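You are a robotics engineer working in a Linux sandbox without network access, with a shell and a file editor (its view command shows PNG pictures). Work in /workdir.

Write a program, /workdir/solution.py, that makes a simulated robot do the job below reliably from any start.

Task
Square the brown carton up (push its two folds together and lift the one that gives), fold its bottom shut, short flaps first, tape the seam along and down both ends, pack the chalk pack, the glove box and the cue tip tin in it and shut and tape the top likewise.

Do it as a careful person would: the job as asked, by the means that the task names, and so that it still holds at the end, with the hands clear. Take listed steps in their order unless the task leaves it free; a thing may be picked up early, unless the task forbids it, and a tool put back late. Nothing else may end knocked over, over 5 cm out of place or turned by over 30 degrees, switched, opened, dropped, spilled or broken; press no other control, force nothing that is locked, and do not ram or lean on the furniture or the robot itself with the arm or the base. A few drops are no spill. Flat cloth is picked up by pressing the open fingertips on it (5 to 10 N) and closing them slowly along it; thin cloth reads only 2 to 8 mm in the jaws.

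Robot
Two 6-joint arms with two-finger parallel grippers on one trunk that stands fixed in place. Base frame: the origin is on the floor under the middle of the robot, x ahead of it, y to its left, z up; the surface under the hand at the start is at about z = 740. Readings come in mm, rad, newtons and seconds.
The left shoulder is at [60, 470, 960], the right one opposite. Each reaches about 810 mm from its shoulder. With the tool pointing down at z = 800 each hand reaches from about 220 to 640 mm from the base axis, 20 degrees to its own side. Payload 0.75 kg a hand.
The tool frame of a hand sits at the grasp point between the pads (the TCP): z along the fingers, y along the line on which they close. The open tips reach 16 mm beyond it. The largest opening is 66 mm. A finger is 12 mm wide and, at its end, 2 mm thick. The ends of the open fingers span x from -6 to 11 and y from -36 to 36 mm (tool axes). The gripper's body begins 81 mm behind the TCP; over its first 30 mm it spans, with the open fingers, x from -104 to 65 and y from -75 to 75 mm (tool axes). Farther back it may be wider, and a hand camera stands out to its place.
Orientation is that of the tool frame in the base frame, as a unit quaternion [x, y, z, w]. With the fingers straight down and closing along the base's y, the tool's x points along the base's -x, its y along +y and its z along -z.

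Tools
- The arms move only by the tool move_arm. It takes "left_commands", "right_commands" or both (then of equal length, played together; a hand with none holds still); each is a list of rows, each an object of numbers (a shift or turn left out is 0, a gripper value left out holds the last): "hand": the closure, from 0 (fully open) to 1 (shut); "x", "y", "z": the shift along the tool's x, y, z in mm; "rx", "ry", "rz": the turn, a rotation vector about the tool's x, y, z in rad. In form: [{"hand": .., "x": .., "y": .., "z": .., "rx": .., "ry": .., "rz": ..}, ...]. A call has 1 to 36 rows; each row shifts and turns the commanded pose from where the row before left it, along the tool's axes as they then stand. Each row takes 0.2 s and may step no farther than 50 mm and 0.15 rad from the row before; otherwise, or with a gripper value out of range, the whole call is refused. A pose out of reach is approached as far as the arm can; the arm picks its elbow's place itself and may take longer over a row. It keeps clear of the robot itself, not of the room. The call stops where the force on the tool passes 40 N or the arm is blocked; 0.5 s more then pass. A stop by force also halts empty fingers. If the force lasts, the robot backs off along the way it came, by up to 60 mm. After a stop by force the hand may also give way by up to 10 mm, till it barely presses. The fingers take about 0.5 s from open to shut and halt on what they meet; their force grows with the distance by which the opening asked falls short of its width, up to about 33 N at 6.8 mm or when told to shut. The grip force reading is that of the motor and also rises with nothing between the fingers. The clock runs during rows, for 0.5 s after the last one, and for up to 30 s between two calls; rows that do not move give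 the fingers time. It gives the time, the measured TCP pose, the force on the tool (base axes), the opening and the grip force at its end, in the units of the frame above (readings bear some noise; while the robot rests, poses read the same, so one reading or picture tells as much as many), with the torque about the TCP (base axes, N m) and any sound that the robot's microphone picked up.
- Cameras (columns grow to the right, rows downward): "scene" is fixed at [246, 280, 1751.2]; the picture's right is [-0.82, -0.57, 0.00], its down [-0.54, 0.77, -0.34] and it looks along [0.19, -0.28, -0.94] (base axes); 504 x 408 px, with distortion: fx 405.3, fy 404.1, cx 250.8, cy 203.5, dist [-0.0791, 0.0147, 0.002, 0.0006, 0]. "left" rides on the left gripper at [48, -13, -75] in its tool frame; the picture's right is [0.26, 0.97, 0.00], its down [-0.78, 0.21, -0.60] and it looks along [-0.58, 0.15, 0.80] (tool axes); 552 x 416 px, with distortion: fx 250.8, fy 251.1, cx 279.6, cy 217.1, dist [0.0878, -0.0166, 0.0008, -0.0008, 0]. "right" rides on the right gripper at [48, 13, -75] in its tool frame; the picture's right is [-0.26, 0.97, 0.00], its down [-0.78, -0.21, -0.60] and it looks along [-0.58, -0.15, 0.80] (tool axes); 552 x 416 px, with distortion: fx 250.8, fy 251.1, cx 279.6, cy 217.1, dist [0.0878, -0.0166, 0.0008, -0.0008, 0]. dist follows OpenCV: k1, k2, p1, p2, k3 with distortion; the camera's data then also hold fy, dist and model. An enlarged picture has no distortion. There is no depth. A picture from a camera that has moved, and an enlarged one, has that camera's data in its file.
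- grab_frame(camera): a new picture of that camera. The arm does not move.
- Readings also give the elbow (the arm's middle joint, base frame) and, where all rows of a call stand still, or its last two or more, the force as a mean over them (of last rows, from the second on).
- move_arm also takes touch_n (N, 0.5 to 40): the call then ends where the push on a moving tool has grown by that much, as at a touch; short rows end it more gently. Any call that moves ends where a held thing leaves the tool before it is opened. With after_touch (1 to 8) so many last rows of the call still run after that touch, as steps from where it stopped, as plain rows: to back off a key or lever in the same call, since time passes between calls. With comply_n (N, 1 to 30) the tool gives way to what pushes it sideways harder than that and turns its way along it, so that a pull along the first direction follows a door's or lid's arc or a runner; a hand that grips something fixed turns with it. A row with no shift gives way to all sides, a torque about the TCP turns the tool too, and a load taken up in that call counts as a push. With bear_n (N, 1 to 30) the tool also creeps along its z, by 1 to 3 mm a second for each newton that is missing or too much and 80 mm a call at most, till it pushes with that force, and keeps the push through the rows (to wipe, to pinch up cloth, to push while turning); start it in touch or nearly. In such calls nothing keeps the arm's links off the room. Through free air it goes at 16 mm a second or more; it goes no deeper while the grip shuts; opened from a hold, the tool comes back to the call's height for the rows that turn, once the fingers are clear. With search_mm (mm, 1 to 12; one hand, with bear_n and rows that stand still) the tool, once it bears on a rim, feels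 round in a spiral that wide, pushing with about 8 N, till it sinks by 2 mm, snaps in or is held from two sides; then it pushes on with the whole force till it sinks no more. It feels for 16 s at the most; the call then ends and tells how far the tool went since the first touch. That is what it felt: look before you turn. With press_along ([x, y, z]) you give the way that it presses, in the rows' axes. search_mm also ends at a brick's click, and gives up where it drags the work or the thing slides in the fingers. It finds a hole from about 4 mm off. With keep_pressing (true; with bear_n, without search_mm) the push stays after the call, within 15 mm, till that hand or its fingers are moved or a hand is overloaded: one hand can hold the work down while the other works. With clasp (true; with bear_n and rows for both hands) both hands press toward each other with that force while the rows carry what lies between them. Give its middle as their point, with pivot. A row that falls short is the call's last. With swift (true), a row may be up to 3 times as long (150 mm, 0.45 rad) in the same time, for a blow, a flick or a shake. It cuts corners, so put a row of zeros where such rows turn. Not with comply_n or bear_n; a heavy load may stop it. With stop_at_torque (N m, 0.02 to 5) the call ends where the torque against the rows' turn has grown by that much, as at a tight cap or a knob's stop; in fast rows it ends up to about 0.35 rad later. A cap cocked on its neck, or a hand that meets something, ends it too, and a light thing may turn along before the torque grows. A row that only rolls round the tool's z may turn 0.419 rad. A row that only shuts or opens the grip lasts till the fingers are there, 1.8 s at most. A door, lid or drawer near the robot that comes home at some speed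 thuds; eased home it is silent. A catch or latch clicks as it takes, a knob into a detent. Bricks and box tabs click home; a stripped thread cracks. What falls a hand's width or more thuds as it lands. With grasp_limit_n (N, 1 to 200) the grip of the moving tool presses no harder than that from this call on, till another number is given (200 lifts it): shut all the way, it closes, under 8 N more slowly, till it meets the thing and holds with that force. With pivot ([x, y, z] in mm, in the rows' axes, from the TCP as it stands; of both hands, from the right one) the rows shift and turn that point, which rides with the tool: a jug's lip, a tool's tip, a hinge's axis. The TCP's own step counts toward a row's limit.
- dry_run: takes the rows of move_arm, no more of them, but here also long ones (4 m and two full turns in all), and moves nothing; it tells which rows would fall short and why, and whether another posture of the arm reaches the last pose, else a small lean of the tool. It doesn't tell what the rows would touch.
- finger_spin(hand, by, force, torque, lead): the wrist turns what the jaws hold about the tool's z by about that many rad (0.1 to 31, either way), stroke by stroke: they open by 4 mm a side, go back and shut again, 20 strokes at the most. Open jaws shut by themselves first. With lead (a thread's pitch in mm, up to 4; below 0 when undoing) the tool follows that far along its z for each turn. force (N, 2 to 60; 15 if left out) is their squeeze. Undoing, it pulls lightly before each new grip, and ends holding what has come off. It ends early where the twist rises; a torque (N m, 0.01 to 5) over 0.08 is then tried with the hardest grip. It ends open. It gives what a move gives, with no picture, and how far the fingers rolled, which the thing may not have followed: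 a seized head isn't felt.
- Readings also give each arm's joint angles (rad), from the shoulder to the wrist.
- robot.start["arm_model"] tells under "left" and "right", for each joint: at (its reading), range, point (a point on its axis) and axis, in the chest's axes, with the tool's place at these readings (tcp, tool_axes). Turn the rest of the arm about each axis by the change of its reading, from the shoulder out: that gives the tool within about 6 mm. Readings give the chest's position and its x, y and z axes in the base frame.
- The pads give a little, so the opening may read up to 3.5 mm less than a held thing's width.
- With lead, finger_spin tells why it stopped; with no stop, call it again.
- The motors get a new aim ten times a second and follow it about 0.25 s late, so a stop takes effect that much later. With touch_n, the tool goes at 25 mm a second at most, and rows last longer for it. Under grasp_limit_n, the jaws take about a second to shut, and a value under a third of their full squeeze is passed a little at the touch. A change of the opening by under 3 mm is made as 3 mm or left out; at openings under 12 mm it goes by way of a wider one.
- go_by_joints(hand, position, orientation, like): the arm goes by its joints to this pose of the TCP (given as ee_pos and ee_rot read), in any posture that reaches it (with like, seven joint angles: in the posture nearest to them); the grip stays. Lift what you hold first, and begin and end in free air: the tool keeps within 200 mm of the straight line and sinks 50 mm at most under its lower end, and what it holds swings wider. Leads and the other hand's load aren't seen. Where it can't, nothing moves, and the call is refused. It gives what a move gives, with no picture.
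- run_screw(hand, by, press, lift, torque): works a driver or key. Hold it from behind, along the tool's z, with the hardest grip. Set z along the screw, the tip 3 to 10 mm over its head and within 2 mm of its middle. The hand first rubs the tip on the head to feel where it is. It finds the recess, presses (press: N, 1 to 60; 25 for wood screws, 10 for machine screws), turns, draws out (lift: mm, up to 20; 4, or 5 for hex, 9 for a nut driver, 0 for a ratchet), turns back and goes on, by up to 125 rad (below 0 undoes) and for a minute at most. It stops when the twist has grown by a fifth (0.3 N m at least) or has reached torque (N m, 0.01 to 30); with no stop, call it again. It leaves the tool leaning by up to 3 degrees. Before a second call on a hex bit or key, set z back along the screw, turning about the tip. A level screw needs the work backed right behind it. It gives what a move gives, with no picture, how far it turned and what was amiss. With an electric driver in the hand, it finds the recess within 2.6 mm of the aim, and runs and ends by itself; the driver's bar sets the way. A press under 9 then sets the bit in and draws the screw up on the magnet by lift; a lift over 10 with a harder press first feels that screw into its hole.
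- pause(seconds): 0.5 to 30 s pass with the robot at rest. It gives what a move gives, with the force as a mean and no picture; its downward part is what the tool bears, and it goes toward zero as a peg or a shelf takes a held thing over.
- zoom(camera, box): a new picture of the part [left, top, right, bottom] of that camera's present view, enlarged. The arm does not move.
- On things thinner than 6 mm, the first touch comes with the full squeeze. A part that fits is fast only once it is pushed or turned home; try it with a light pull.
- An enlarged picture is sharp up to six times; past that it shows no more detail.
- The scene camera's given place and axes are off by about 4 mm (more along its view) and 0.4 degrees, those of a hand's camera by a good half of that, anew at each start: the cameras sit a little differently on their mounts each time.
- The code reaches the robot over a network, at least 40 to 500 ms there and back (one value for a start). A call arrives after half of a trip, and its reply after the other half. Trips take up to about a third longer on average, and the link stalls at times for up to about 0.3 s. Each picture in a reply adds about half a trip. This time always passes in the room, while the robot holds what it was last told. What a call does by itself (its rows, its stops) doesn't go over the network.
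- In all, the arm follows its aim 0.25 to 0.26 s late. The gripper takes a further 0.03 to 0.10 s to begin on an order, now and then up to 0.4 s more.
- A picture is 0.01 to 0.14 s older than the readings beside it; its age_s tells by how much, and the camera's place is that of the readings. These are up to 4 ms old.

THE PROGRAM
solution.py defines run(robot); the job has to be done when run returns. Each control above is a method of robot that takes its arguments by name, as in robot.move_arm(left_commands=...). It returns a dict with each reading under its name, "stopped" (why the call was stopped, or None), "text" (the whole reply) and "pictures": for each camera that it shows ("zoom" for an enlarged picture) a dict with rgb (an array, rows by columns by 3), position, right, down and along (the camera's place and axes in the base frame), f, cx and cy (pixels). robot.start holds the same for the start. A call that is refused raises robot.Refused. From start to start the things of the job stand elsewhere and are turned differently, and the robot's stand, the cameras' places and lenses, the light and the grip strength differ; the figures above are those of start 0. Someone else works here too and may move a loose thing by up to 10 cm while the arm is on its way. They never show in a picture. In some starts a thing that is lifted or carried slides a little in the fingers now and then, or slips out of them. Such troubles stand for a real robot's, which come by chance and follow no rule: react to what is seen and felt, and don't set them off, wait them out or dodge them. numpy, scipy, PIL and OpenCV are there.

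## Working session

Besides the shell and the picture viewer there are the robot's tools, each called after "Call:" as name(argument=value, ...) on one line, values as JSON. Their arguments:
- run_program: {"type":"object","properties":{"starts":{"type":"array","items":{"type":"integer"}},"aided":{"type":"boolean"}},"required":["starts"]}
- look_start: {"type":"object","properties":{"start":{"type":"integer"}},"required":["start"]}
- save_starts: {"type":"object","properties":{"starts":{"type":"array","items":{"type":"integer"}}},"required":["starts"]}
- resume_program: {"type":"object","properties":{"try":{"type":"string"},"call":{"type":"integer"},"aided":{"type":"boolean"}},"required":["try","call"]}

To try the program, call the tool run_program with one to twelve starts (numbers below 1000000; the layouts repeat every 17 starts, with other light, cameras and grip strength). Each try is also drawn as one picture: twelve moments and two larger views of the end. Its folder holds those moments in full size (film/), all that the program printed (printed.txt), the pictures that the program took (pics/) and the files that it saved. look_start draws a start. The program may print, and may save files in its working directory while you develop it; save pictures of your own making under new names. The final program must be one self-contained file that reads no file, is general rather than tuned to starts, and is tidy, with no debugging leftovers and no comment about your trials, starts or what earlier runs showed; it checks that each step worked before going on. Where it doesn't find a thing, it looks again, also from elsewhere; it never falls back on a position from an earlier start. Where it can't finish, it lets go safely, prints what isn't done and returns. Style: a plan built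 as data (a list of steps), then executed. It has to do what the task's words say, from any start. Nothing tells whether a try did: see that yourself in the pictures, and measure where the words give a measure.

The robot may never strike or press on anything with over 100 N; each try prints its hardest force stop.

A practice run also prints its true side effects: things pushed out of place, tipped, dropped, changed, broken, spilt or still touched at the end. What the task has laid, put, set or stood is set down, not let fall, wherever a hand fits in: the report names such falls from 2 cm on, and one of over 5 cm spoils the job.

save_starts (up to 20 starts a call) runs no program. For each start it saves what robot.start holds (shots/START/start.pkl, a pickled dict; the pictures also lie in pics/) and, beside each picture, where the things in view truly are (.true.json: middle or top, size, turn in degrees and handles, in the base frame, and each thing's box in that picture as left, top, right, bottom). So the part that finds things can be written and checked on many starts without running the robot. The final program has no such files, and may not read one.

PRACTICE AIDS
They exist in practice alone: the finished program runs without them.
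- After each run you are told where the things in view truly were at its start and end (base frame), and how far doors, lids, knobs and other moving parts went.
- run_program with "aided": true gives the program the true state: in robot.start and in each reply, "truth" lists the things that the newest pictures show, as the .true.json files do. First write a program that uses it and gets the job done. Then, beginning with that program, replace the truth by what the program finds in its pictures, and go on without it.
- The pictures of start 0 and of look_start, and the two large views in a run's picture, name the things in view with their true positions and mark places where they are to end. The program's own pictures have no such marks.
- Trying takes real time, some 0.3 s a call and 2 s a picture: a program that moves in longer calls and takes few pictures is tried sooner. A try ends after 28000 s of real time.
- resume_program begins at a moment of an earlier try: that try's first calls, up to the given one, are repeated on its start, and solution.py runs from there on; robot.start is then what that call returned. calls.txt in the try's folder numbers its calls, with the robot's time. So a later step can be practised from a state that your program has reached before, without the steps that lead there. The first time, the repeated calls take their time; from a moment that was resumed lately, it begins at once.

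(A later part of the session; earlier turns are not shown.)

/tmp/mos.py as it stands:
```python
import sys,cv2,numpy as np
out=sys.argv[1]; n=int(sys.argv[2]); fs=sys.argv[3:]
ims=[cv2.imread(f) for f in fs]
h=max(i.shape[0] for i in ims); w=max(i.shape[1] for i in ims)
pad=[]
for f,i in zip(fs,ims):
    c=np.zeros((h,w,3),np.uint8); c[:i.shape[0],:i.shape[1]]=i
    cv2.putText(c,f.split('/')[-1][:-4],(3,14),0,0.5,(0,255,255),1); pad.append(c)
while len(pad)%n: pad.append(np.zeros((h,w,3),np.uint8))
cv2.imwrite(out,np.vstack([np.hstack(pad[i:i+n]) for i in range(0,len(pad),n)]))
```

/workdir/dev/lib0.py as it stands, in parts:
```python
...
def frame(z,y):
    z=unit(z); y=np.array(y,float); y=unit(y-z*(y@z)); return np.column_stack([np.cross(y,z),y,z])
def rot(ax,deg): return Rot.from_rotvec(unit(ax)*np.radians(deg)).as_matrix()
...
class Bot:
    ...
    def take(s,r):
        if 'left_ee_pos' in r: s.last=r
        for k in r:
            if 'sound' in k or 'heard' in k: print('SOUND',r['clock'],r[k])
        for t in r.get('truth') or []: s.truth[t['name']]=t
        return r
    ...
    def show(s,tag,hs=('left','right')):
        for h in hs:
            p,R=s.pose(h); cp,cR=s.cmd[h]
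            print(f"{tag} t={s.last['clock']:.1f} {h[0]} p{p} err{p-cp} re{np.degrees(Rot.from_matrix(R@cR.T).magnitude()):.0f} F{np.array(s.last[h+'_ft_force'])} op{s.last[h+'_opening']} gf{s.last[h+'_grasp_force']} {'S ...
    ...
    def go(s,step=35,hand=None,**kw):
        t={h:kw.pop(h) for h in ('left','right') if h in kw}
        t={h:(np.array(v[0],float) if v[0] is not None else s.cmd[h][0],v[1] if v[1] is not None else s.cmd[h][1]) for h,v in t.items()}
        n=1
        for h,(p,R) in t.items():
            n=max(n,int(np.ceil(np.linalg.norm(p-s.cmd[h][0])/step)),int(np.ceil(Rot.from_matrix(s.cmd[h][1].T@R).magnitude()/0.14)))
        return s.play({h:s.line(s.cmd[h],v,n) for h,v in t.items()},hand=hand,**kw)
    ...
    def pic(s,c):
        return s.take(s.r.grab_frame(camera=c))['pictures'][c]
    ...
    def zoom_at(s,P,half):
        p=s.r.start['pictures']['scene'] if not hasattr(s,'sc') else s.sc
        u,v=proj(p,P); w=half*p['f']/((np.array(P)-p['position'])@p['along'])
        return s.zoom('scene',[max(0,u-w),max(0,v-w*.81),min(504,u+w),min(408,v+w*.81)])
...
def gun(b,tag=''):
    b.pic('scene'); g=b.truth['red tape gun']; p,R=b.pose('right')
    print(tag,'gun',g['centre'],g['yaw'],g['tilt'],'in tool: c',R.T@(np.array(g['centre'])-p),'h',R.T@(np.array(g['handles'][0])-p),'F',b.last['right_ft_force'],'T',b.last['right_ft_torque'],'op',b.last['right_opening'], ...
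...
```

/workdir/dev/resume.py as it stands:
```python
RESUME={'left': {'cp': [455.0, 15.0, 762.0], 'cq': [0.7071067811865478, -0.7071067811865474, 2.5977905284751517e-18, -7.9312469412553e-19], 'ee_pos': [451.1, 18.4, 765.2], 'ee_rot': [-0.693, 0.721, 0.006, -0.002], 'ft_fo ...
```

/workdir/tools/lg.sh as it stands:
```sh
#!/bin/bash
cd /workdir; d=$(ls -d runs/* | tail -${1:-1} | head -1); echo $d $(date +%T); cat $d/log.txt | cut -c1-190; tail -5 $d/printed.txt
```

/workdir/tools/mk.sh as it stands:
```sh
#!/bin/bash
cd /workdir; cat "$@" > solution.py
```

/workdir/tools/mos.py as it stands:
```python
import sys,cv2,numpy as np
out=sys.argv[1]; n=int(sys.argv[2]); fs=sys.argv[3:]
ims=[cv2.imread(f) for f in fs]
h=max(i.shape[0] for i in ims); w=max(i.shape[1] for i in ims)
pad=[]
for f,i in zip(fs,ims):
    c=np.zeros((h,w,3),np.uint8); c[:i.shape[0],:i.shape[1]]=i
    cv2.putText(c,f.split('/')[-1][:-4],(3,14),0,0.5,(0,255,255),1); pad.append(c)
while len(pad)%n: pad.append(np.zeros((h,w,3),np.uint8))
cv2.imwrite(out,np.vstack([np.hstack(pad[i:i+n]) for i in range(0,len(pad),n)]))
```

View /tmp/a.png

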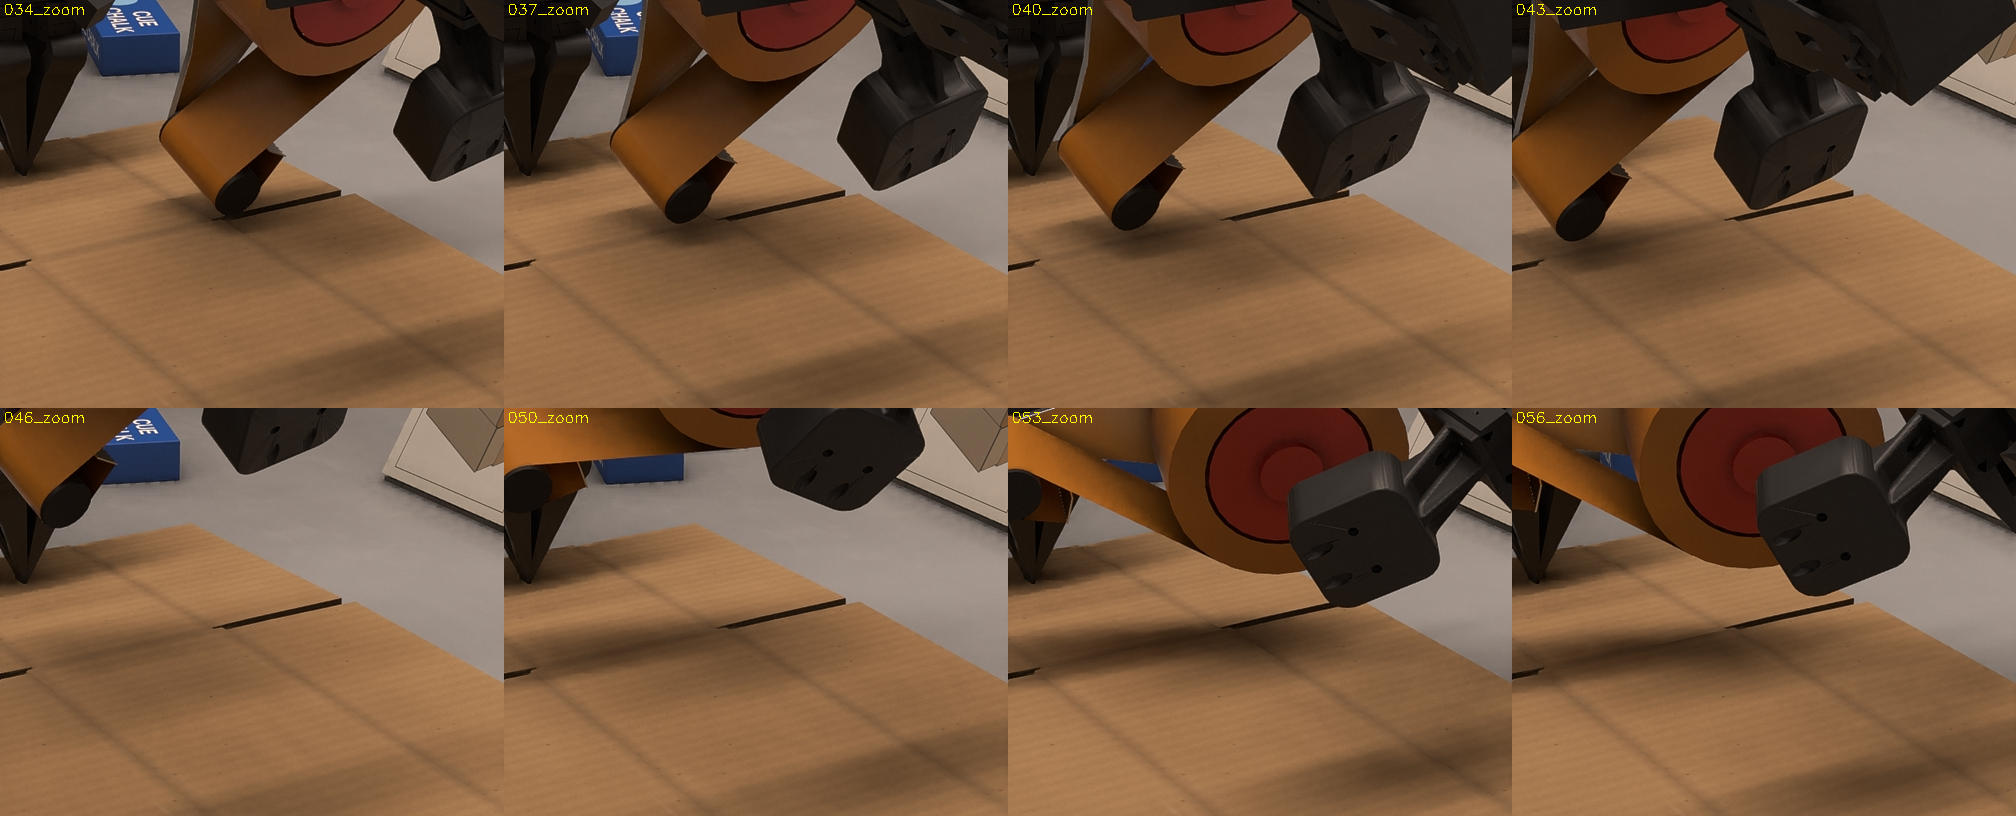

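```bash
cd /workdir; cat > dev/e7.py <<'EOF'
def run(robot):
    b=Bot(robot)
    b.sc=b.pic('scene')
    b.cmd['right']=(b.cmd['right'][0]+[0,0,11],b.cmd['right'][1])
    Y=np.array([0,1.,0]); d=np.array([-1.,0,0])
    def pose(roller,lean):
        l=np.radians(lean); uu=-(Z*np.cos(l)+d*np.sin(l)); vv=np.cross(-Y,uu)
        R=frame(Y,vv)@rot([0,1,0],-12)
        return np.array(roller)-184*uu+34*vv,R
    b.go(left=([455,15,748],None),step=5)
    b.go(right=pose([540,-150,810],15),step=10)
    b.go(right=pose([540,-150,762],15),step=4); gun(b,'press'); b.show('t',['right']); b.zoom_at([480,-150,780],110)
    for x in (510,480,450,420):
        b.go(right=pose([x,-150,762],15),step=5); gun(b,x); b.show('t',['right'])
        if x in (510,420): b.zoom_at([480,-150,780],110)
    b.go(right=pose([420,-150,830],15),step=5); gun(b,'up'); b.zoom_at([450,-150,780],110)
    b.go(right=pose([400,-150,830],-25),step=5); gun(b,'tilt'); b.zoom_at([450,-150,780],110)
    b.go(right=pose([390,-150,830],-55),step=5); gun(b,'tilt'); b.zoom_at([450,-150,780],110)
    b.go(right=pose([370,-150,850],-55),step=5); gun(b,'tilt'); b.zoom_at([450,-150,780],110)
    b.go(right=pose([370,-150,900],0),step=10); gun(b,'tilt'); b.zoom_at([450,-150,780],110)
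EOF
tools/mk.sh dev/lib0.py dev/resume.py dev/e7.py
```

```text
(no output)
```

Call:
resume_program(try="011_start8", call=21, aided=true)

```text
start 8: the program ran to its end; ended at 62 s after 31 calls; force stops 0; side effects: carton left is still touched; tape gun is still touched; picture: runs/013_start8/film.png
truly, at the start (base frame, mm): chalk pack middle [616.0, 193.0, 753.0], turned -109.0 degrees; brown carton inside top [410.0, -55.0, 818.0], turned -90.0 degrees; glove box middle [497.0, 154.0, 756.0], turned -129.0 degrees; cue tip tin middle [409.0, 254.0, 752.0], turned 49.0 degrees; brown carton back bottom flap middle [366.0, -205.0, 751.0], turned to 0.0 degrees (shut 90.0, open 0.0); brown carton front bottom flap middle [366.0, -55.0, 742.0], turned to 0.0 degrees (shut 90.0, open 0.0); brown carton right bottom flap middle [370.0, -240.0, 744.0], turned to -0.0 degrees (shut 90.0, open 0.0); brown carton left bottom flap middle [370.0, -20.0, 748.0], turned to 0.0 degrees (shut 90.0, open 0.0); brown carton back wall middle [455.0, -205.0, 751.0], turned to 178.0 degrees (shut 90.0, open 0.0); brown carton right wall middle [455.0, -240.0, 744.0], turned to 2.0 degrees (shut 90.0, open 0.0); brown carton left wall middle [455.0, -20.0, 748.0], turned to 2.0 degrees (shut 90.0, open 0.0); brown carton back top flap middle [544.0, -205.0, 751.0], turned to 0.0 degrees (shut 90.0, open 0.0); brown carton right top flap middle [540.0, -240.0, 744.0], turned to -0.0 degrees (shut 90.0, open 0.0); brown carton front top flap middle [544.0, -55.0, 742.0], turned to 0.0 degrees (shut 90.0, open 0.0); brown carton left top flap middle [540.0, -20.0, 748.0], turned to 0.0 degrees (shut 90.0, open 0.0)
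truly, at the end (base frame, mm): chalk pack middle [616.0, 193.0, 753.0], turned -109.0 degrees; brown carton inside top [411.0, -56.0, 818.0], turned -90.0 degrees; glove box middle [497.0, 154.0, 756.0], turned -129.0 degrees; cue tip tin middle [409.0, 254.0, 752.0], turned 49.0 degrees; brown carton left wall middle [456.0, -21.0, 748.0], turned to 2.0 degrees (shut 90.0, open 0.0); red tape gun middle [427.0, -156.0, 1042.0], turned 160.0 degrees; brown carton left bottom flap middle [371.0, -20.0, 748.0], turned to 0.0 degrees (shut 90.0, open 0.0); brown carton left top flap middle [541.0, -21.0, 748.0], turned to 0.0 degrees (shut 90.0, open 0.0); brown carton front bottom flap middle [367.0, -56.0, 742.0], turned to 0.0 degrees (shut 90.0, open 0.0); brown carton back wall middle [455.0, -206.0, 751.0], turned to 178.0 degrees (shut 90.0, open 0.0); brown carton back bottom flap middle [366.0, -205.0, 751.0], turned to 0.0 degrees (shut 90.0, open 0.0); brown carton back top flap middle [544.0, -206.0, 751.0], turned to 0.5 degrees (shut 90.0, open 0.0); brown carton right wall middle [455.0, -241.0, 744.0], turned to 2.0 degrees (shut 90.0, open 0.0); brown carton right bottom flap middle [370.0, -241.0, 744.0], turned to -0.0 degrees (shut 90.0, open 0.0); brown carton right top flap middle [540.0, -241.0, 744.0], turned to -0.1 degrees (shut 90.0, open 0.0); leaflet middle [829.0, -130.0, 873.0], turned -90.0 degrees
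truly, parts that move: brown carton back bottom flap turns from 90 (shut) to 0 (open) degrees: 0 at the start, 0 to 0 on the way, 0 at the end; brown carton front bottom flap turns from 90 (shut) to 0 (open) degrees: 0 at the start, 0 to 0 on the way, 0 at the end; brown carton right bottom flap turns from 90 (shut) to 0 (open) degrees: -0 at the start, -0 to -0 on the way, -0 at the end; brown carton left bottom flap turns from 90 (shut) to 0 (open) degrees: 0 at the start, 0 to 0 on the way, 0 at the end; brown carton back wall turns from 90 (shut) to 0 (open) degrees: 178 at the start, 178 to 178 on the way, 178 at the end; brown carton right wall turns from 90 (shut) to 0 (open) degrees: 2 at the start, 2 to 2 on the way, 2 at the end; brown carton left wall turns from 90 (shut) to 0 (open) degrees: 2 at the start, 2 to 2 on the way, 2 at the end; brown carton back top flap turns from 90 (shut) to 0 (open) degrees: 0 at the start, 0 to 0.5 on the way, 0.5 at the end
```

```bash
cd /workdir; tools/lg.sh; d=$(ls -d runs/* | tail -1); tail -2 $d/calls.txt; python3 tools/mos.py /tmp/a.png 4 $(ls $d/pics/*zoom.png | tail -8)
```

```text
runs/013_start8 12:26:52
press gun [552.0, -154.0, 919.0] 2.0 91 in tool: c [-42.8  18.4   3.8] h [ 49.   2. -16.] F [1.2, 0.6, -1.7] T [-0.06, 0.24, 0.07] op 21.8 33.6
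t t=31.1 r p[ 523.6 -148.8  955.8] err[-1.6  1.2  7.3] re1 F[ 1.2  0.6 -1.7] op21.8 gf33.6 
510 gun [527.0, -156.0, 914.0] 2.0 91 in tool: c [-42.4  19.1   4.4] h [ 49.    1.6 -16.2] F [7.2, 1.3, -3.2] T [-0.01, 0.11, 0.1] op 21.8 32.4
t t=33.4 r p[ 498.5 -151.4  950.7] err[ 3.3 -1.4  2.2] re1 F[ 7.2  1.3 -3.2] op21.8 gf32.4 
480 gun [497.0, -156.0, 914.0] 2.0 91 in tool: c [-42.6  19.2   4.3] h [ 48.8   1.6 -16.4] F [7.3, 1.6, -3.6] T [0.02, 0.14, 0.09] op 21.8 32.3
t t=35.6 r p[ 468.4 -151.2  950.9] err[ 3.2 -1.2  2.4] re1 F[ 7.3  1.6 -3.6] op21.8 gf32.3 
450 gun [466.0, -156.0, 914.0] 1.0 90 in tool: c [-42.6  18.3   4.4] h [ 48.7   1.5 -15.4] F [7.7, 1.4, -4.0] T [-0.01, 0.15, 0.11] op 21.8 32.8
t t=37.7 r p[ 438.3 -151.3  951.2] err[ 3.1 -1.3  2.7] re2 F[ 7.7  1.4 -4. ] op21.8 gf32.8 
420 gun [435.0, -155.0, 914.0] 0.0 90 in tool: c [-42.5  18.1   4.6] h [ 48.8   1.4 -15.5] F [6.1, 1.6, -7.2] T [0.04, 0.18, 0.12] op 21.8 33.2
t t=39.8 r p[ 407.5 -150.4  951.1] err[ 2.3 -0.4  2.6] re2 F[ 6.1  1.6 -7.2] op21.8 gf33.2 
up gun [432.0, -156.0, 975.0] -1.0 90 in tool: c [-42.3  19.1   4.8] h [ 49.4   2.2 -15.8] F [-1.0, 0.2, -8.6] T [0.12, 0.13, 0.03] op 21.8 33.1
tilt gun [505.0, -153.0, 942.0] 177.0 91 in tool: c [-40.6  18.8   4.8] h [ 50.5   1.4 -17.5] F [-7.8, -1.1, -3.9] T [0.03, -0.12, -0.09] op 21.8 33.0
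tilt gun [535.0, -151.0, 875.0] 178.0 90 in tool: c [-40.3  17.1   5.7] h [ 50.1   1.2 -17.7] F [-9.5, -1.8, -1.5] T [-0.03, -0.29, -0.07] op 21.8 33.1
tilt gun [518.0, -155.0, 881.0] 178.0 90 in tool: c [-40.2  18.4   5.7] h [ 50.9   0.8 -17. ] F [10.7, 2.1, -8.0] T [-0.07, -0.11, 0.12] op 21.8 33.2
tilt gun [427.0, -156.0, 1042.0] 161.0 91 in tool: c [-39.9  18.9   5. ] h [ 51.2   1.8 -16.1] F [7.0, 1.7, -5.1] T [0.01, 0.18, 0.06] op 21.8 32.7
51 61.6 s grab_frame
52 61.8 s zoom
```

View /tmp/a.png

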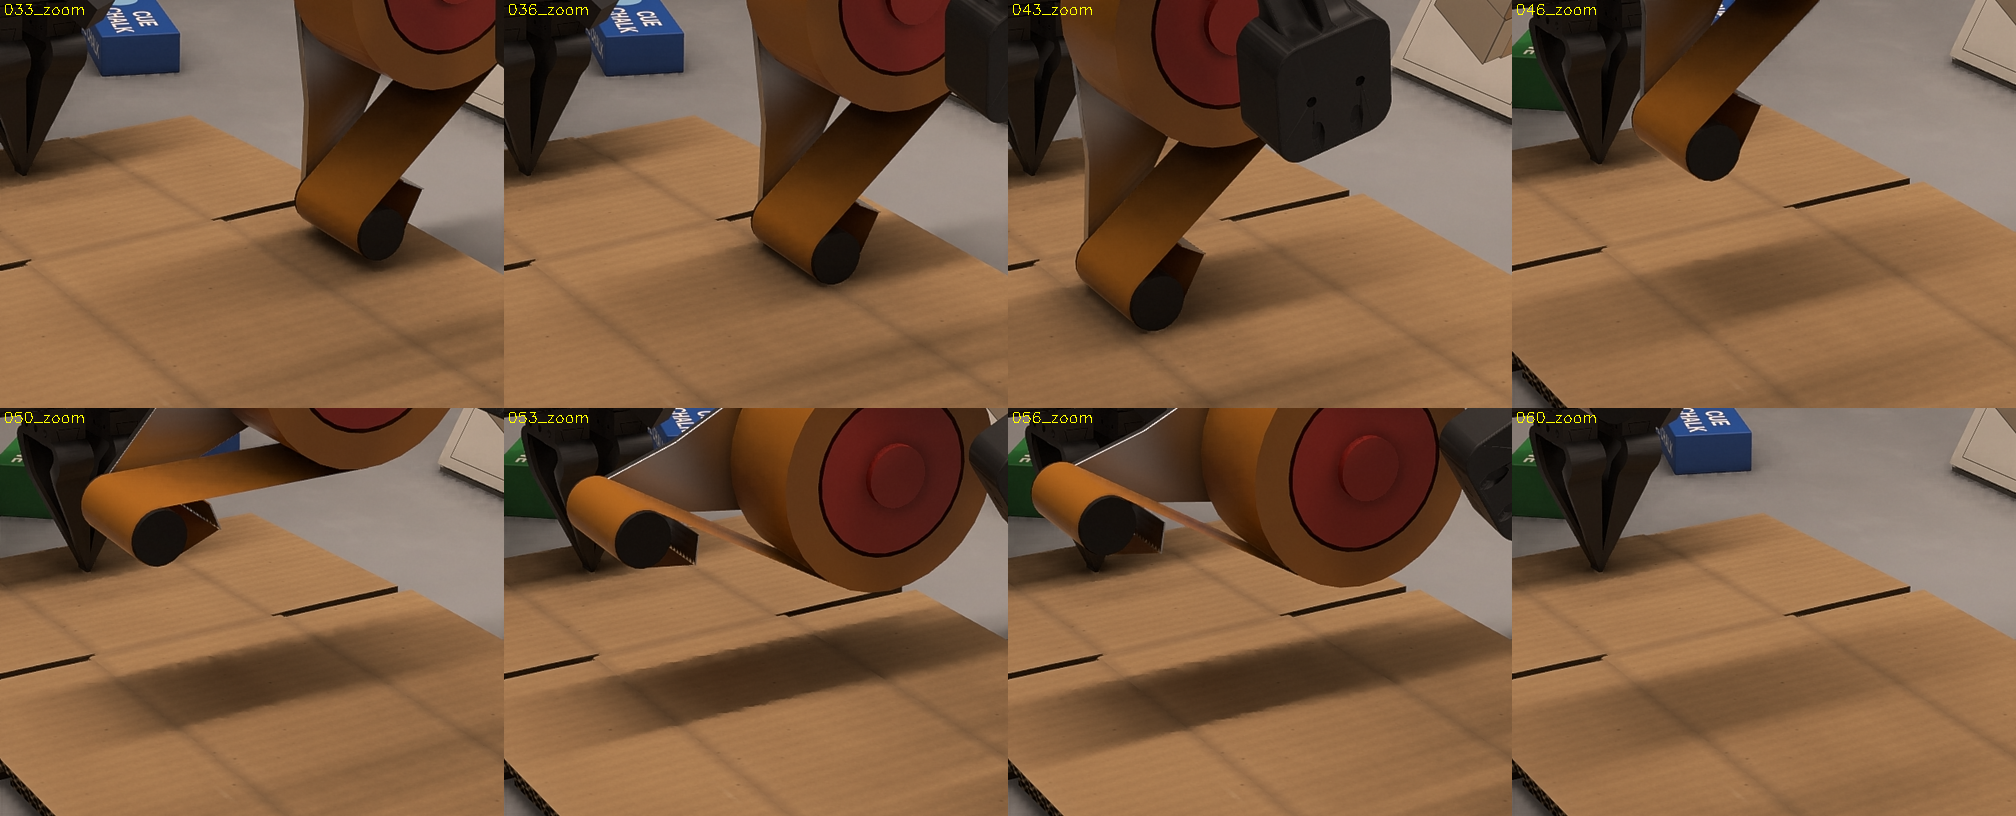

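```bash
cd /workdir; cat > dev/e7.py <<'EOF'
def run(robot):
    b=Bot(robot)
    b.sc=b.pic('scene')
    b.cmd['right']=(b.cmd['right'][0]+[0,0,11],b.cmd['right'][1])
    Y=np.array([0,1.,0]); d=np.array([-1.,0,0])
    def pose(roller,lean):
        l=np.radians(lean); uu=-(Z*np.cos(l)+d*np.sin(l)); vv=np.cross(-Y,uu)
        R=frame(Y,vv)@rot([0,1,0],-12)
        return np.array(roller)-184*uu+34*vv,R
    b.go(left=([455,15,748],None),step=5)
    for y,lean,z in ((-150,15,748),(-210,-25,752),(-270,45,750)):
        b.go(right=pose([500,y,830],lean),step=20)
        b.go(right=pose([500,y,z],lean),step=5); b.take(robot.pause(seconds=1)); gun(b,'press'); b.zoom_at([480,y,780],110)
        b.go(right=pose([430,y,z],lean),step=5); gun(b,'roll'); b.show('t',['right']); b.zoom_at([450,y,780],110)
        b.go(right=pose([420,y,830],lean),step=10); gun(b,'up'); b.zoom_at([450,y,780],110)
EOF
tools/mk.sh dev/lib0.py dev/resume.py dev/e7.py
```

```text
(no output)
```

Call:
resume_program(try="011_start8", call=21, aided=true)

```text
start 8: the program ran to its end; ended at 71 s after 35 calls; force stops 0; side effects: carton left is still touched; tape gun is still touched; picture: runs/014_start8/film.png
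truly, at the start (base frame, mm): chalk pack middle [616.0, 193.0, 753.0], turned -109.0 degrees; brown carton inside top [410.0, -55.0, 818.0], turned -90.0 degrees; glove box middle [497.0, 154.0, 756.0], turned -129.0 degrees; cue tip tin middle [409.0, 254.0, 752.0], turned 49.0 degrees; brown carton back bottom flap middle [366.0, -205.0, 751.0], turned to 0.0 degrees (shut 90.0, open 0.0); brown carton front bottom flap middle [366.0, -55.0, 742.0], turned to 0.0 degrees (shut 90.0, open 0.0); brown carton right bottom flap middle [370.0, -240.0, 744.0], turned to -0.0 degrees (shut 90.0, open 0.0); brown carton left bottom flap middle [370.0, -20.0, 748.0], turned to 0.0 degrees (shut 90.0, open 0.0); brown carton back wall middle [455.0, -205.0, 751.0], turned to 178.0 degrees (shut 90.0, open 0.0); brown carton right wall middle [455.0, -240.0, 744.0], turned to 2.0 degrees (shut 90.0, open 0.0); brown carton left wall middle [455.0, -20.0, 748.0], turned to 2.0 degrees (shut 90.0, open 0.0); brown carton back top flap middle [544.0, -205.0, 751.0], turned to 0.0 degrees (shut 90.0, open 0.0); brown carton right top flap middle [540.0, -240.0, 744.0], turned to -0.0 degrees (shut 90.0, open 0.0); brown carton front top flap middle [544.0, -55.0, 742.0], turned to 0.0 degrees (shut 90.0, open 0.0); brown carton left top flap middle [540.0, -20.0, 748.0], turned to 0.0 degrees (shut 90.0, open 0.0)
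truly, at the end (base frame, mm): chalk pack middle [616.0, 193.0, 753.0], turned -109.0 degrees; brown carton inside top [411.0, -56.0, 818.0], turned -90.0 degrees; glove box middle [497.0, 154.0, 756.0], turned -129.0 degrees; cue tip tin middle [409.0, 254.0, 752.0], turned 49.0 degrees; brown carton left wall middle [456.0, -21.0, 748.0], turned to 2.0 degrees (shut 90.0, open 0.0); red tape gun middle [356.0, -276.0, 971.0], turned -2.0 degrees; brown carton left bottom flap middle [371.0, -20.0, 748.0], turned to 0.0 degrees (shut 90.0, open 0.0); brown carton left top flap middle [541.0, -21.0, 748.0], turned to 0.0 degrees (shut 90.0, open 0.0); brown carton front bottom flap middle [367.0, -56.0, 742.0], turned to 0.0 degrees (shut 90.0, open 0.0); brown carton back wall middle [455.0, -206.0, 751.0], turned to 178.0 degrees (shut 90.0, open 0.0); brown carton back bottom flap middle [366.0, -205.0, 751.0], turned to 0.0 degrees (shut 90.0, open 0.0); brown carton back top flap middle [544.0, -206.0, 751.0], turned to 0.4 degrees (shut 90.0, open 0.0); brown carton right bottom flap middle [370.0, -241.0, 744.0], turned to -0.0 degrees (shut 90.0, open 0.0); brown carton right wall middle [455.0, -241.0, 744.0], turned to 2.0 degrees (shut 90.0, open 0.0); brown carton right top flap middle [540.0, -241.0, 744.0], turned to -0.0 degrees (shut 90.0, open 0.0); leaflet middle [829.0, -130.0, 873.0], turned -90.0 degrees
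truly, parts that move: brown carton back bottom flap turns from 90 (shut) to 0 (open) degrees: 0 at the start, 0 to 0 on the way, 0 at the end; brown carton front bottom flap turns from 90 (shut) to 0 (open) degrees: 0 at the start, 0 to 0 on the way, 0 at the end; brown carton right bottom flap turns from 90 (shut) to 0 (open) degrees: -0 at the start, -0 to -0 on the way, -0 at the end; brown carton left bottom flap turns from 90 (shut) to 0 (open) degrees: 0 at the start, 0 to 0 on the way, 0 at the end; brown carton back wall turns from 90 (shut) to 0 (open) degrees: 178 at the start, 178 to 178 on the way, 178 at the end; brown carton right wall turns from 90 (shut) to 0 (open) degrees: 2 at the start, 2 to 2 on the way, 2 at the end; brown carton left wall turns from 90 (shut) to 0 (open) degrees: 2 at the start, 2 to 2 on the way, 2 at the end; brown carton back top flap turns from 90 (shut) to 0 (open) degrees: 0 at the start, 0 to 0.5 on the way, 0.4 at the end
```

```bash
cd /workdir; tools/lg.sh; d=$(ls -d runs/* | tail -1); tail -2 $d/calls.txt; python3 tools/mos.py /tmp/a.png 3 $(ls $d/pics/*zoom.png | tail -9); python3 -c "
import cv2; cv2.imwrite('/tmp/a.png',cv2.resize(cv2.imread('/tmp/a.png'),None,fx=.75,fy=.75,interpolation=cv2.INTER_AREA))"
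```

```text
runs/014_start8 12:29:57
press gun [517.0, -154.0, 914.0] 4.0 91 in tool: c [-43.   18.5   3.9] h [ 48.3   2.1 -15.8] F [-0.9, -0.9, 4.9] T [-0.35, 0.16, -0.04] op 21.8 33.0
roll gun [452.0, -155.0, 914.0] 3.0 91 in tool: c [-43.3  18.2   4. ] h [ 48.5   1.3 -15.3] F [5.3, 1.2, 2.6] T [-0.05, -0.11, 0.05] op 21.8 32.9
t t=37.4 r p[ 423.1 -150.3  950.9] err[ 7.9 -0.3 16.4] re1 F[5.3 1.2 2.6] op21.8 gf32.9 
up gun [433.0, -158.0, 974.0] -3.0 90 in tool: c [-42.5  19.    4. ] h [ 49.4   2.3 -15.8] F [-0.5, -0.5, -8.6] T [0.11, 0.15, 0.05] op 21.8 32.7
press gun [608.0, -213.0, 869.0] 177.0 91 in tool: c [-41.5  17.5   4.2] h [ 50.1   0.6 -17.6] F [0.3, 0.3, -0.1] T [-0.16, 0.3, 0.1] op 21.8 32.7
roll gun [540.0, -215.0, 864.0] 179.0 90 in tool: c [-41.5  17.4   3.8] h [ 51.    2.  -15.7] F [10.0, 0.9, -1.7] T [0.07, 0.58, 0.07] op 22.0 33.1
t t=53.1 r p[ 543.7 -210.6  908.8] err[ 5.1 -0.6  4.4] re3 F[10.   0.9 -1.7] op22.0 gf33.1 
up gun [531.0, -217.0, 931.0] -179.0 89 in tool: c [-40.8  17.    3. ] h [ 50.7   2.5 -15.9] F [8.1, 1.1, -7.1] T [0.03, -0.13, -0.13] op 22.0 33.2
press gun [439.0, -275.0, 900.0] -2.0 90 in tool: c [-44.3  15.8   1.7] h [ 48.6   0.3 -13.6] F [-4.1, 0.3, 4.8] T [-0.1, -0.25, 0.02] op 21.8 33.3
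roll gun [375.0, -276.0, 900.0] -2.0 90 in tool: c [-43.6  15.9   2.4] h [ 48.6  -1.3 -13.8] F [3.6, -0.5, -1.2] T [-0.07, -0.35, -0.01] op 21.8 33.0
t t=68.0 r p[ 333.  -269.3  918.8] err[ 9.1  0.7 14.7] re1 F[ 3.6 -0.5 -1.2] op21.8 gf33.0 
up gun [356.0, -276.0, 971.0] -2.0 90 in tool: c [-42.7  16.9   1.7] h [ 48.9   0.4 -13.9] F [1.3, -0.9, -7.7] T [0.14, 0.18, 0.05] op 21.8 32.7
55 71.0 s grab_frame
56 71.2 s zoom
```

View /tmp/a.png

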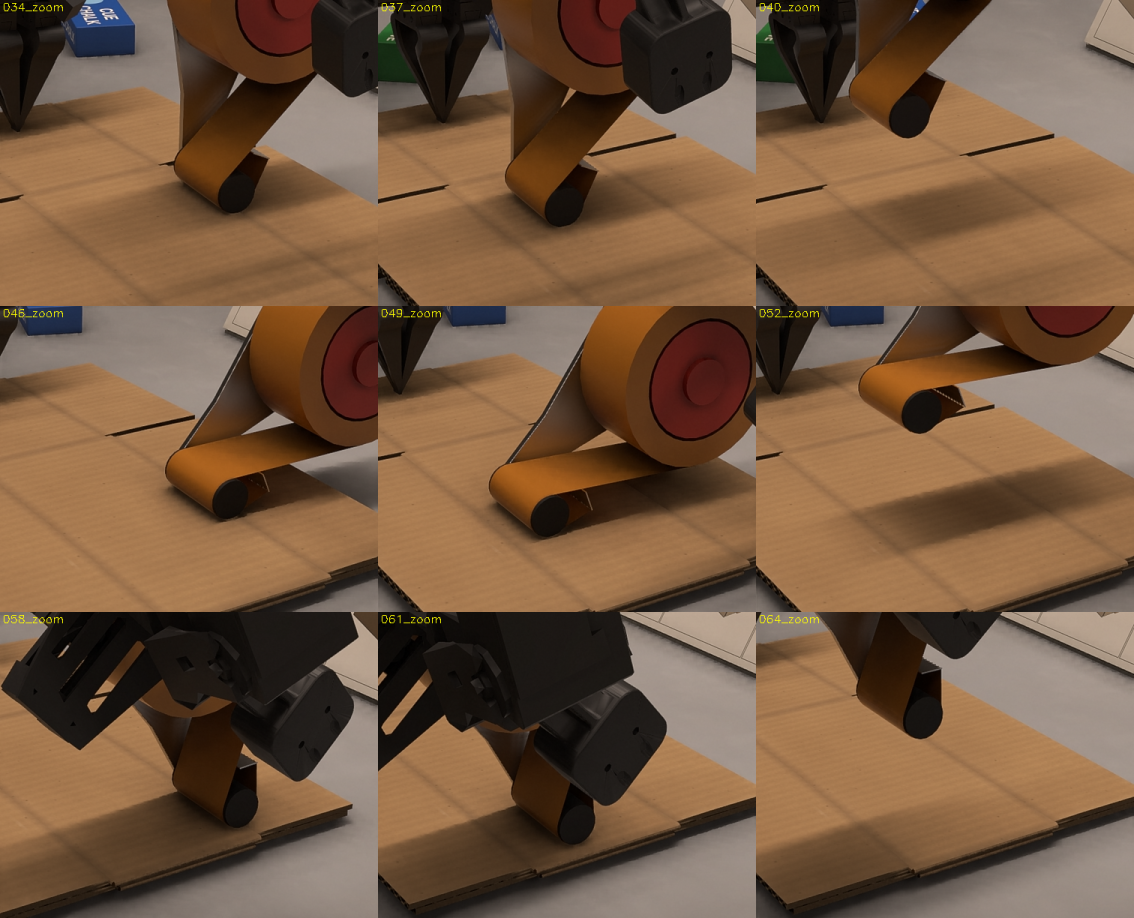

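```bash
cd /workdir; ls; ls dev tools runs; cat dev/lib0.py
```

```text
dev
pics
runs
shots
solution.py
start0
tools
dev:
e1.py
e2.py
e3.py
e4.py
e5.py
e6.py
e7.py
ident.py
ident2.py
kin.py
lib0.py
resume.py
vis.py

runs:
002_start16
003_start15
004_start8
005_start8
006_start8
007_start8
008_start8
009_start8
010_start15
011_start8
012_start8
013_start8
014_start8

tools:
lg.sh
mk.sh
mos.py
res.py
import numpy as np, cv2, time
from scipy.spatial.transform import Rotation as Rot
np.set_printoptions(precision=1, suppress=True, linewidth=200)
def unit(v):
    v=np.array(v,float); return v/np.linalg.norm(v)
def frame(z,y):
    z=unit(z); y=np.array(y,float); y=unit(y-z*(y@z)); return np.column_stack([np.cross(y,z),y,z])
def rot(ax,deg): return Rot.from_rotvec(unit(ax)*np.radians(deg)).as_matrix()
DOWN=frame([0,0,-1],[0,1,0])
import json,re
_dat=open('data.jsonl','a')
_log=open('log.txt','a')
def print(*a):
    _log.write(' '.join(str(x) for x in a)+'\n'); _log.flush()
class Bot:
    def __init__(s,robot):
        s.r=robot; s.last=robot.start if 'left_ee_pos' in robot.start else robot.pause(seconds=0.5); s.truth={}; s.cmd={}
        s.take(robot.start)
        for h in ('left','right'): s.cmd[h]=s.pose(h)
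        if s.last['clock']>0 and 'RESUME' in globals():
            for h in s.cmd: s.cmd[h]=(np.array(RESUME[h]['cp']),Rot.from_quat(RESUME[h]['cq']).as_matrix())
    def take(s,r):
        if 'left_ee_pos' in r: s.last=r
        for k in r:
            if 'sound' in k or 'heard' in k: print('SOUND',r['clock'],r[k])
        for t in r.get('truth') or []: s.truth[t['name']]=t
        return r
    def pose(s,h):
        return np.array(s.last[h+'_ee_pos'],float),Rot.from_quat(s.last[h+'_ee_rot']).as_matrix()
    def show(s,tag,hs=('left','right')):
        for h in hs:
            p,R=s.pose(h); cp,cR=s.cmd[h]
            print(f"{tag} t={s.last['clock']:.1f} {h[0]} p{p} err{p-cp} re{np.degrees(Rot.from_matrix(R@cR.T).magnitude()):.0f} F{np.array(s.last[h+'_ft_force'])} op{s.last[h+'_opening']} gf{s.last[h+'_grasp_force']} {'STOP' if s.last['stopped'] else ''}")
    def play(s,paths,hand=None,**kw):
        n=max(len(v) for v in paths.values())
        for i0 in range(0,n,36):
            args={}; old=dict(s.cmd)
            for h,pth in paths.items():
                rows=[]; p,R=s.cmd[h]
                for i in range(i0,min(n,i0+36)):
                    w=pth[min(i,len(pth)-1)]
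                    d=R.T@(w[0]-p); rv=Rot.from_matrix(R.T@w[1]).as_rotvec()
                    row=dict(zip(('x','y','z','rx','ry','rz'),map(float,[*d,*rv])))
                    if len(w)>2 and w[2] is not None: row['hand']=w[2]
                    elif hand and h in hand: row['hand']=hand[h]
                    rows.append(row); p,R=np.array(w[0],float),w[1]
                args[h+'_commands']=rows; s.cmd[h]=(p,R)
            r=s.take(s.r.move_arm(**args,**kw))
            if r['stopped']:
                print('STOP',r['stopped'][:260])
                m=re.search(r'row (\d+)',r['stopped'])
                for h,pth in paths.items():
                    if m and "row's line" in r['stopped']:
                        k=min(i0+int(m.group(1))-1,len(pth)-1); A=pth[k-1] if k>i0 else old[h]; B=pth[k]; d=np.array(B[0])-A[0]
                        f=(s.pose(h)[0]-A[0])@d/(d@d) if d@d>1e-6 else 0
                        s.cmd[h]=(A[0]+d*f,A[1])
                    else: s.cmd[h]=s.pose(h)
            _dat.write(json.dumps({'stop':r['stopped'],'kw':{k:str(v) for k,v in kw.items()},'t':r['clock'],**{h:{'cp':list(s.cmd[h][0]),'cq':list(Rot.from_matrix(s.cmd[h][1]).as_quat()),**{k:r[h+'_'+k] for k in ('ee_pos','ee_rot','ft_force','ft_torque','joint angles','opening')}} for h in s.cmd}})+'\n'); _dat.flush()
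            if r['stopped']: break
        return r
    def line(s,a,b,n):
        rv=Rot.from_matrix(a[1].T@b[1]).as_rotvec()
        return [(a[0]+(np.array(b[0])-a[0])*k/n,a[1]@Rot.from_rotvec(rv*k/n).as_matrix()) for k in range(1,n+1)]
    def go(s,step=35,hand=None,**kw):
        t={h:kw.pop(h) for h in ('left','right') if h in kw}
        t={h:(np.array(v[0],float) if v[0] is not None else s.cmd[h][0],v[1] if v[1] is not None else s.cmd[h][1]) for h,v in t.items()}
        n=1
        for h,(p,R) in t.items():
            n=max(n,int(np.ceil(np.linalg.norm(p-s.cmd[h][0])/step)),int(np.ceil(Rot.from_matrix(s.cmd[h][1].T@R).magnitude()/0.14)))
        return s.play({h:s.line(s.cmd[h],v,n) for h,v in t.items()},hand=hand,**kw)
    def grip(s,h,v,n=3,**kw):
        return s.play({h:[s.cmd[h]]*n},hand={h:v},**kw)
    def pic(s,c):
        return s.take(s.r.grab_frame(camera=c))['pictures'][c]
    def zoom(s,c,box):
        return s.take(s.r.zoom(camera=c,box=[int(v) for v in box]))['pictures']['zoom']
    def zoom_at(s,P,half):
        p=s.r.start['pictures']['scene'] if not hasattr(s,'sc') else s.sc
        u,v=proj(p,P); w=half*p['f']/((np.array(P)-p['position'])@p['along'])
        return s.zoom('scene',[max(0,u-w),max(0,v-w*.81),min(504,u+w),min(408,v+w*.81)])
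def proj(p,P):
    d=np.array(P,float)-p['position']
    x=d@p['right']/(d@p['along']); y=d@p['down']/(d@p['along'])
    return p['cx']+p['f']*x, p['cy']+p['f']*y
def carton(b,tag='',pic=True):
    if pic: b.pic('scene')
    T=b.truth; s=tag
    c=T.get('brown carton')
    if c: s+=f" C{c['centre']} yaw{c['yaw']} tilt{c['tilt']}"
    for n,t in sorted(T.items()):
        if 'now' in t:
            w=n.split()[2:]; s+=f" {''.join(x[0] if x!='bottom' else 'B' for x in w[:-1])}{'W' if w[-1]=='wall' else ''}={t['now']:.0f}"
    print(s)
def cframe(b):
    t=b.truth['brown carton inside']; a=np.radians(t['yaw']+90)
    ex=np.array([np.cos(a),np.sin(a),0]); ey=np.array([-np.sin(a),np.cos(a),0])
    o=np.array(t['top'])+44.5*ex; o[2]=740
    return o,ex,ey
SIDE={'left':1,'right':-1}
Z=np.array([0,0,1.])
def Ry(t): c,s=np.cos(t),np.sin(t); return np.array([[c,0,s],[0,1,0],[-s,0,c]])
def Rz(t): c,s=np.cos(t),np.sin(t); return np.array([[c,-s,0],[s,c,0],[0,0,1]])
def fk(h,q):
    S=np.array([60,470*SIDE[h],960.]); A=Rz(q[0]); B=A@Ry(q[1]+q[2]); C=B@Rz(q[3]); R=C@Ry(q[4])@Rz(q[5])
    E=S+A@Ry(q[1])@[59.55,0,300]; W=E+300*B[:,2]; p=W+199.7*R[:,2]
    ax=np.array([Z,A[:,1],A[:,1],B[:,2],C[:,1],R[:,2]]); pt=np.array([S,S,E,W,W,W])
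    return p,R,np.vstack([np.cross(ax,p-pt).T,ax.T])
def ik(h,p,R,near):
    d=p-199.7*R[:,2]-[60,470*SIDE[h],960.]; q0=np.arctan2(d[1],d[0]); r=np.hypot(d[0],d[1]); D=np.linalg.norm(d)
    a,a0=np.hypot(59.55,300),np.arctan2(59.55,300)
    e=np.arccos(np.clip((D*D-a*a-300**2)/(600*a),-1,1)); q1=np.arctan2(r,d[2])-np.arctan2(300*np.sin(e),a+300*np.cos(e))-a0; q2=e+a0
    M=(Rz(q0)@Ry(q1+q2)).T@R; best=None
    for s in (1,-1):
        q=np.array([q0,q1,q2,np.arctan2(s*M[1,2],s*M[0,2]),s*np.arccos(np.clip(M[2,2],-1,1)),np.arctan2(s*M[2,1],-s*M[2,0])])
        if best is None or np.abs(q-near).sum()<np.abs(best-near).sum(): best=q
    return best
def joints(b,h):
    q=np.array(b.last[h+'_joint angles'])[[0,1,3,4,5,6]]; return q*([-1,1,1,-1,1,-1] if h=='left' else 1)
KP=np.array([85,450,350,60,90,15.])
def loaded(b,h,p,R,F):
    q=ik(h,np.array(p,float),R,joints(b,h)); J=fk(h,q)[2]
    return fk(h,q+J[:3].T@np.array(F,float)/1000/KP)[:2]
def qcmd(b,h): return ik(h,*b.cmd[h],joints(b,h))
def goq(b,hand=None,**t):
    q0={h:qcmd(b,h) for h in t}
    for n in range(2,200):
        paths={h:[fk(h,q0[h]+(t[h]-q0[h])*k/n)[:2] for k in range(n+1)] for h in t}
        if all(np.linalg.norm(a[0]-c[0])<35 and Rot.from_matrix(a[1].T@c[1]).magnitude()<0.12 for p in paths.values() for a,c in zip(p,p[1:])): break
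    return b.play({h:p[1:] for h,p in paths.items()},hand=hand)
def gun(b,tag=''):
    b.pic('scene'); g=b.truth['red tape gun']; p,R=b.pose('right')
    print(tag,'gun',g['centre'],g['yaw'],g['tilt'],'in tool: c',R.T@(np.array(g['centre'])-p),'h',R.T@(np.array(g['handles'][0])-p),'F',b.last['right_ft_force'],'T',b.last['right_ft_torque'],'op',b.last['right_opening'],b.last['right_grasp_force'])
def look(b,h,P,half):
    p=b.pic(h); u,v=proj(p,P); w=half*p['f']/((np.array(P)-p['position'])@p['along'])
    return b.zoom(h,[max(0,u-w),max(0,v-w*.75),min(552,u+w),min(416,v+w*.75)])
```

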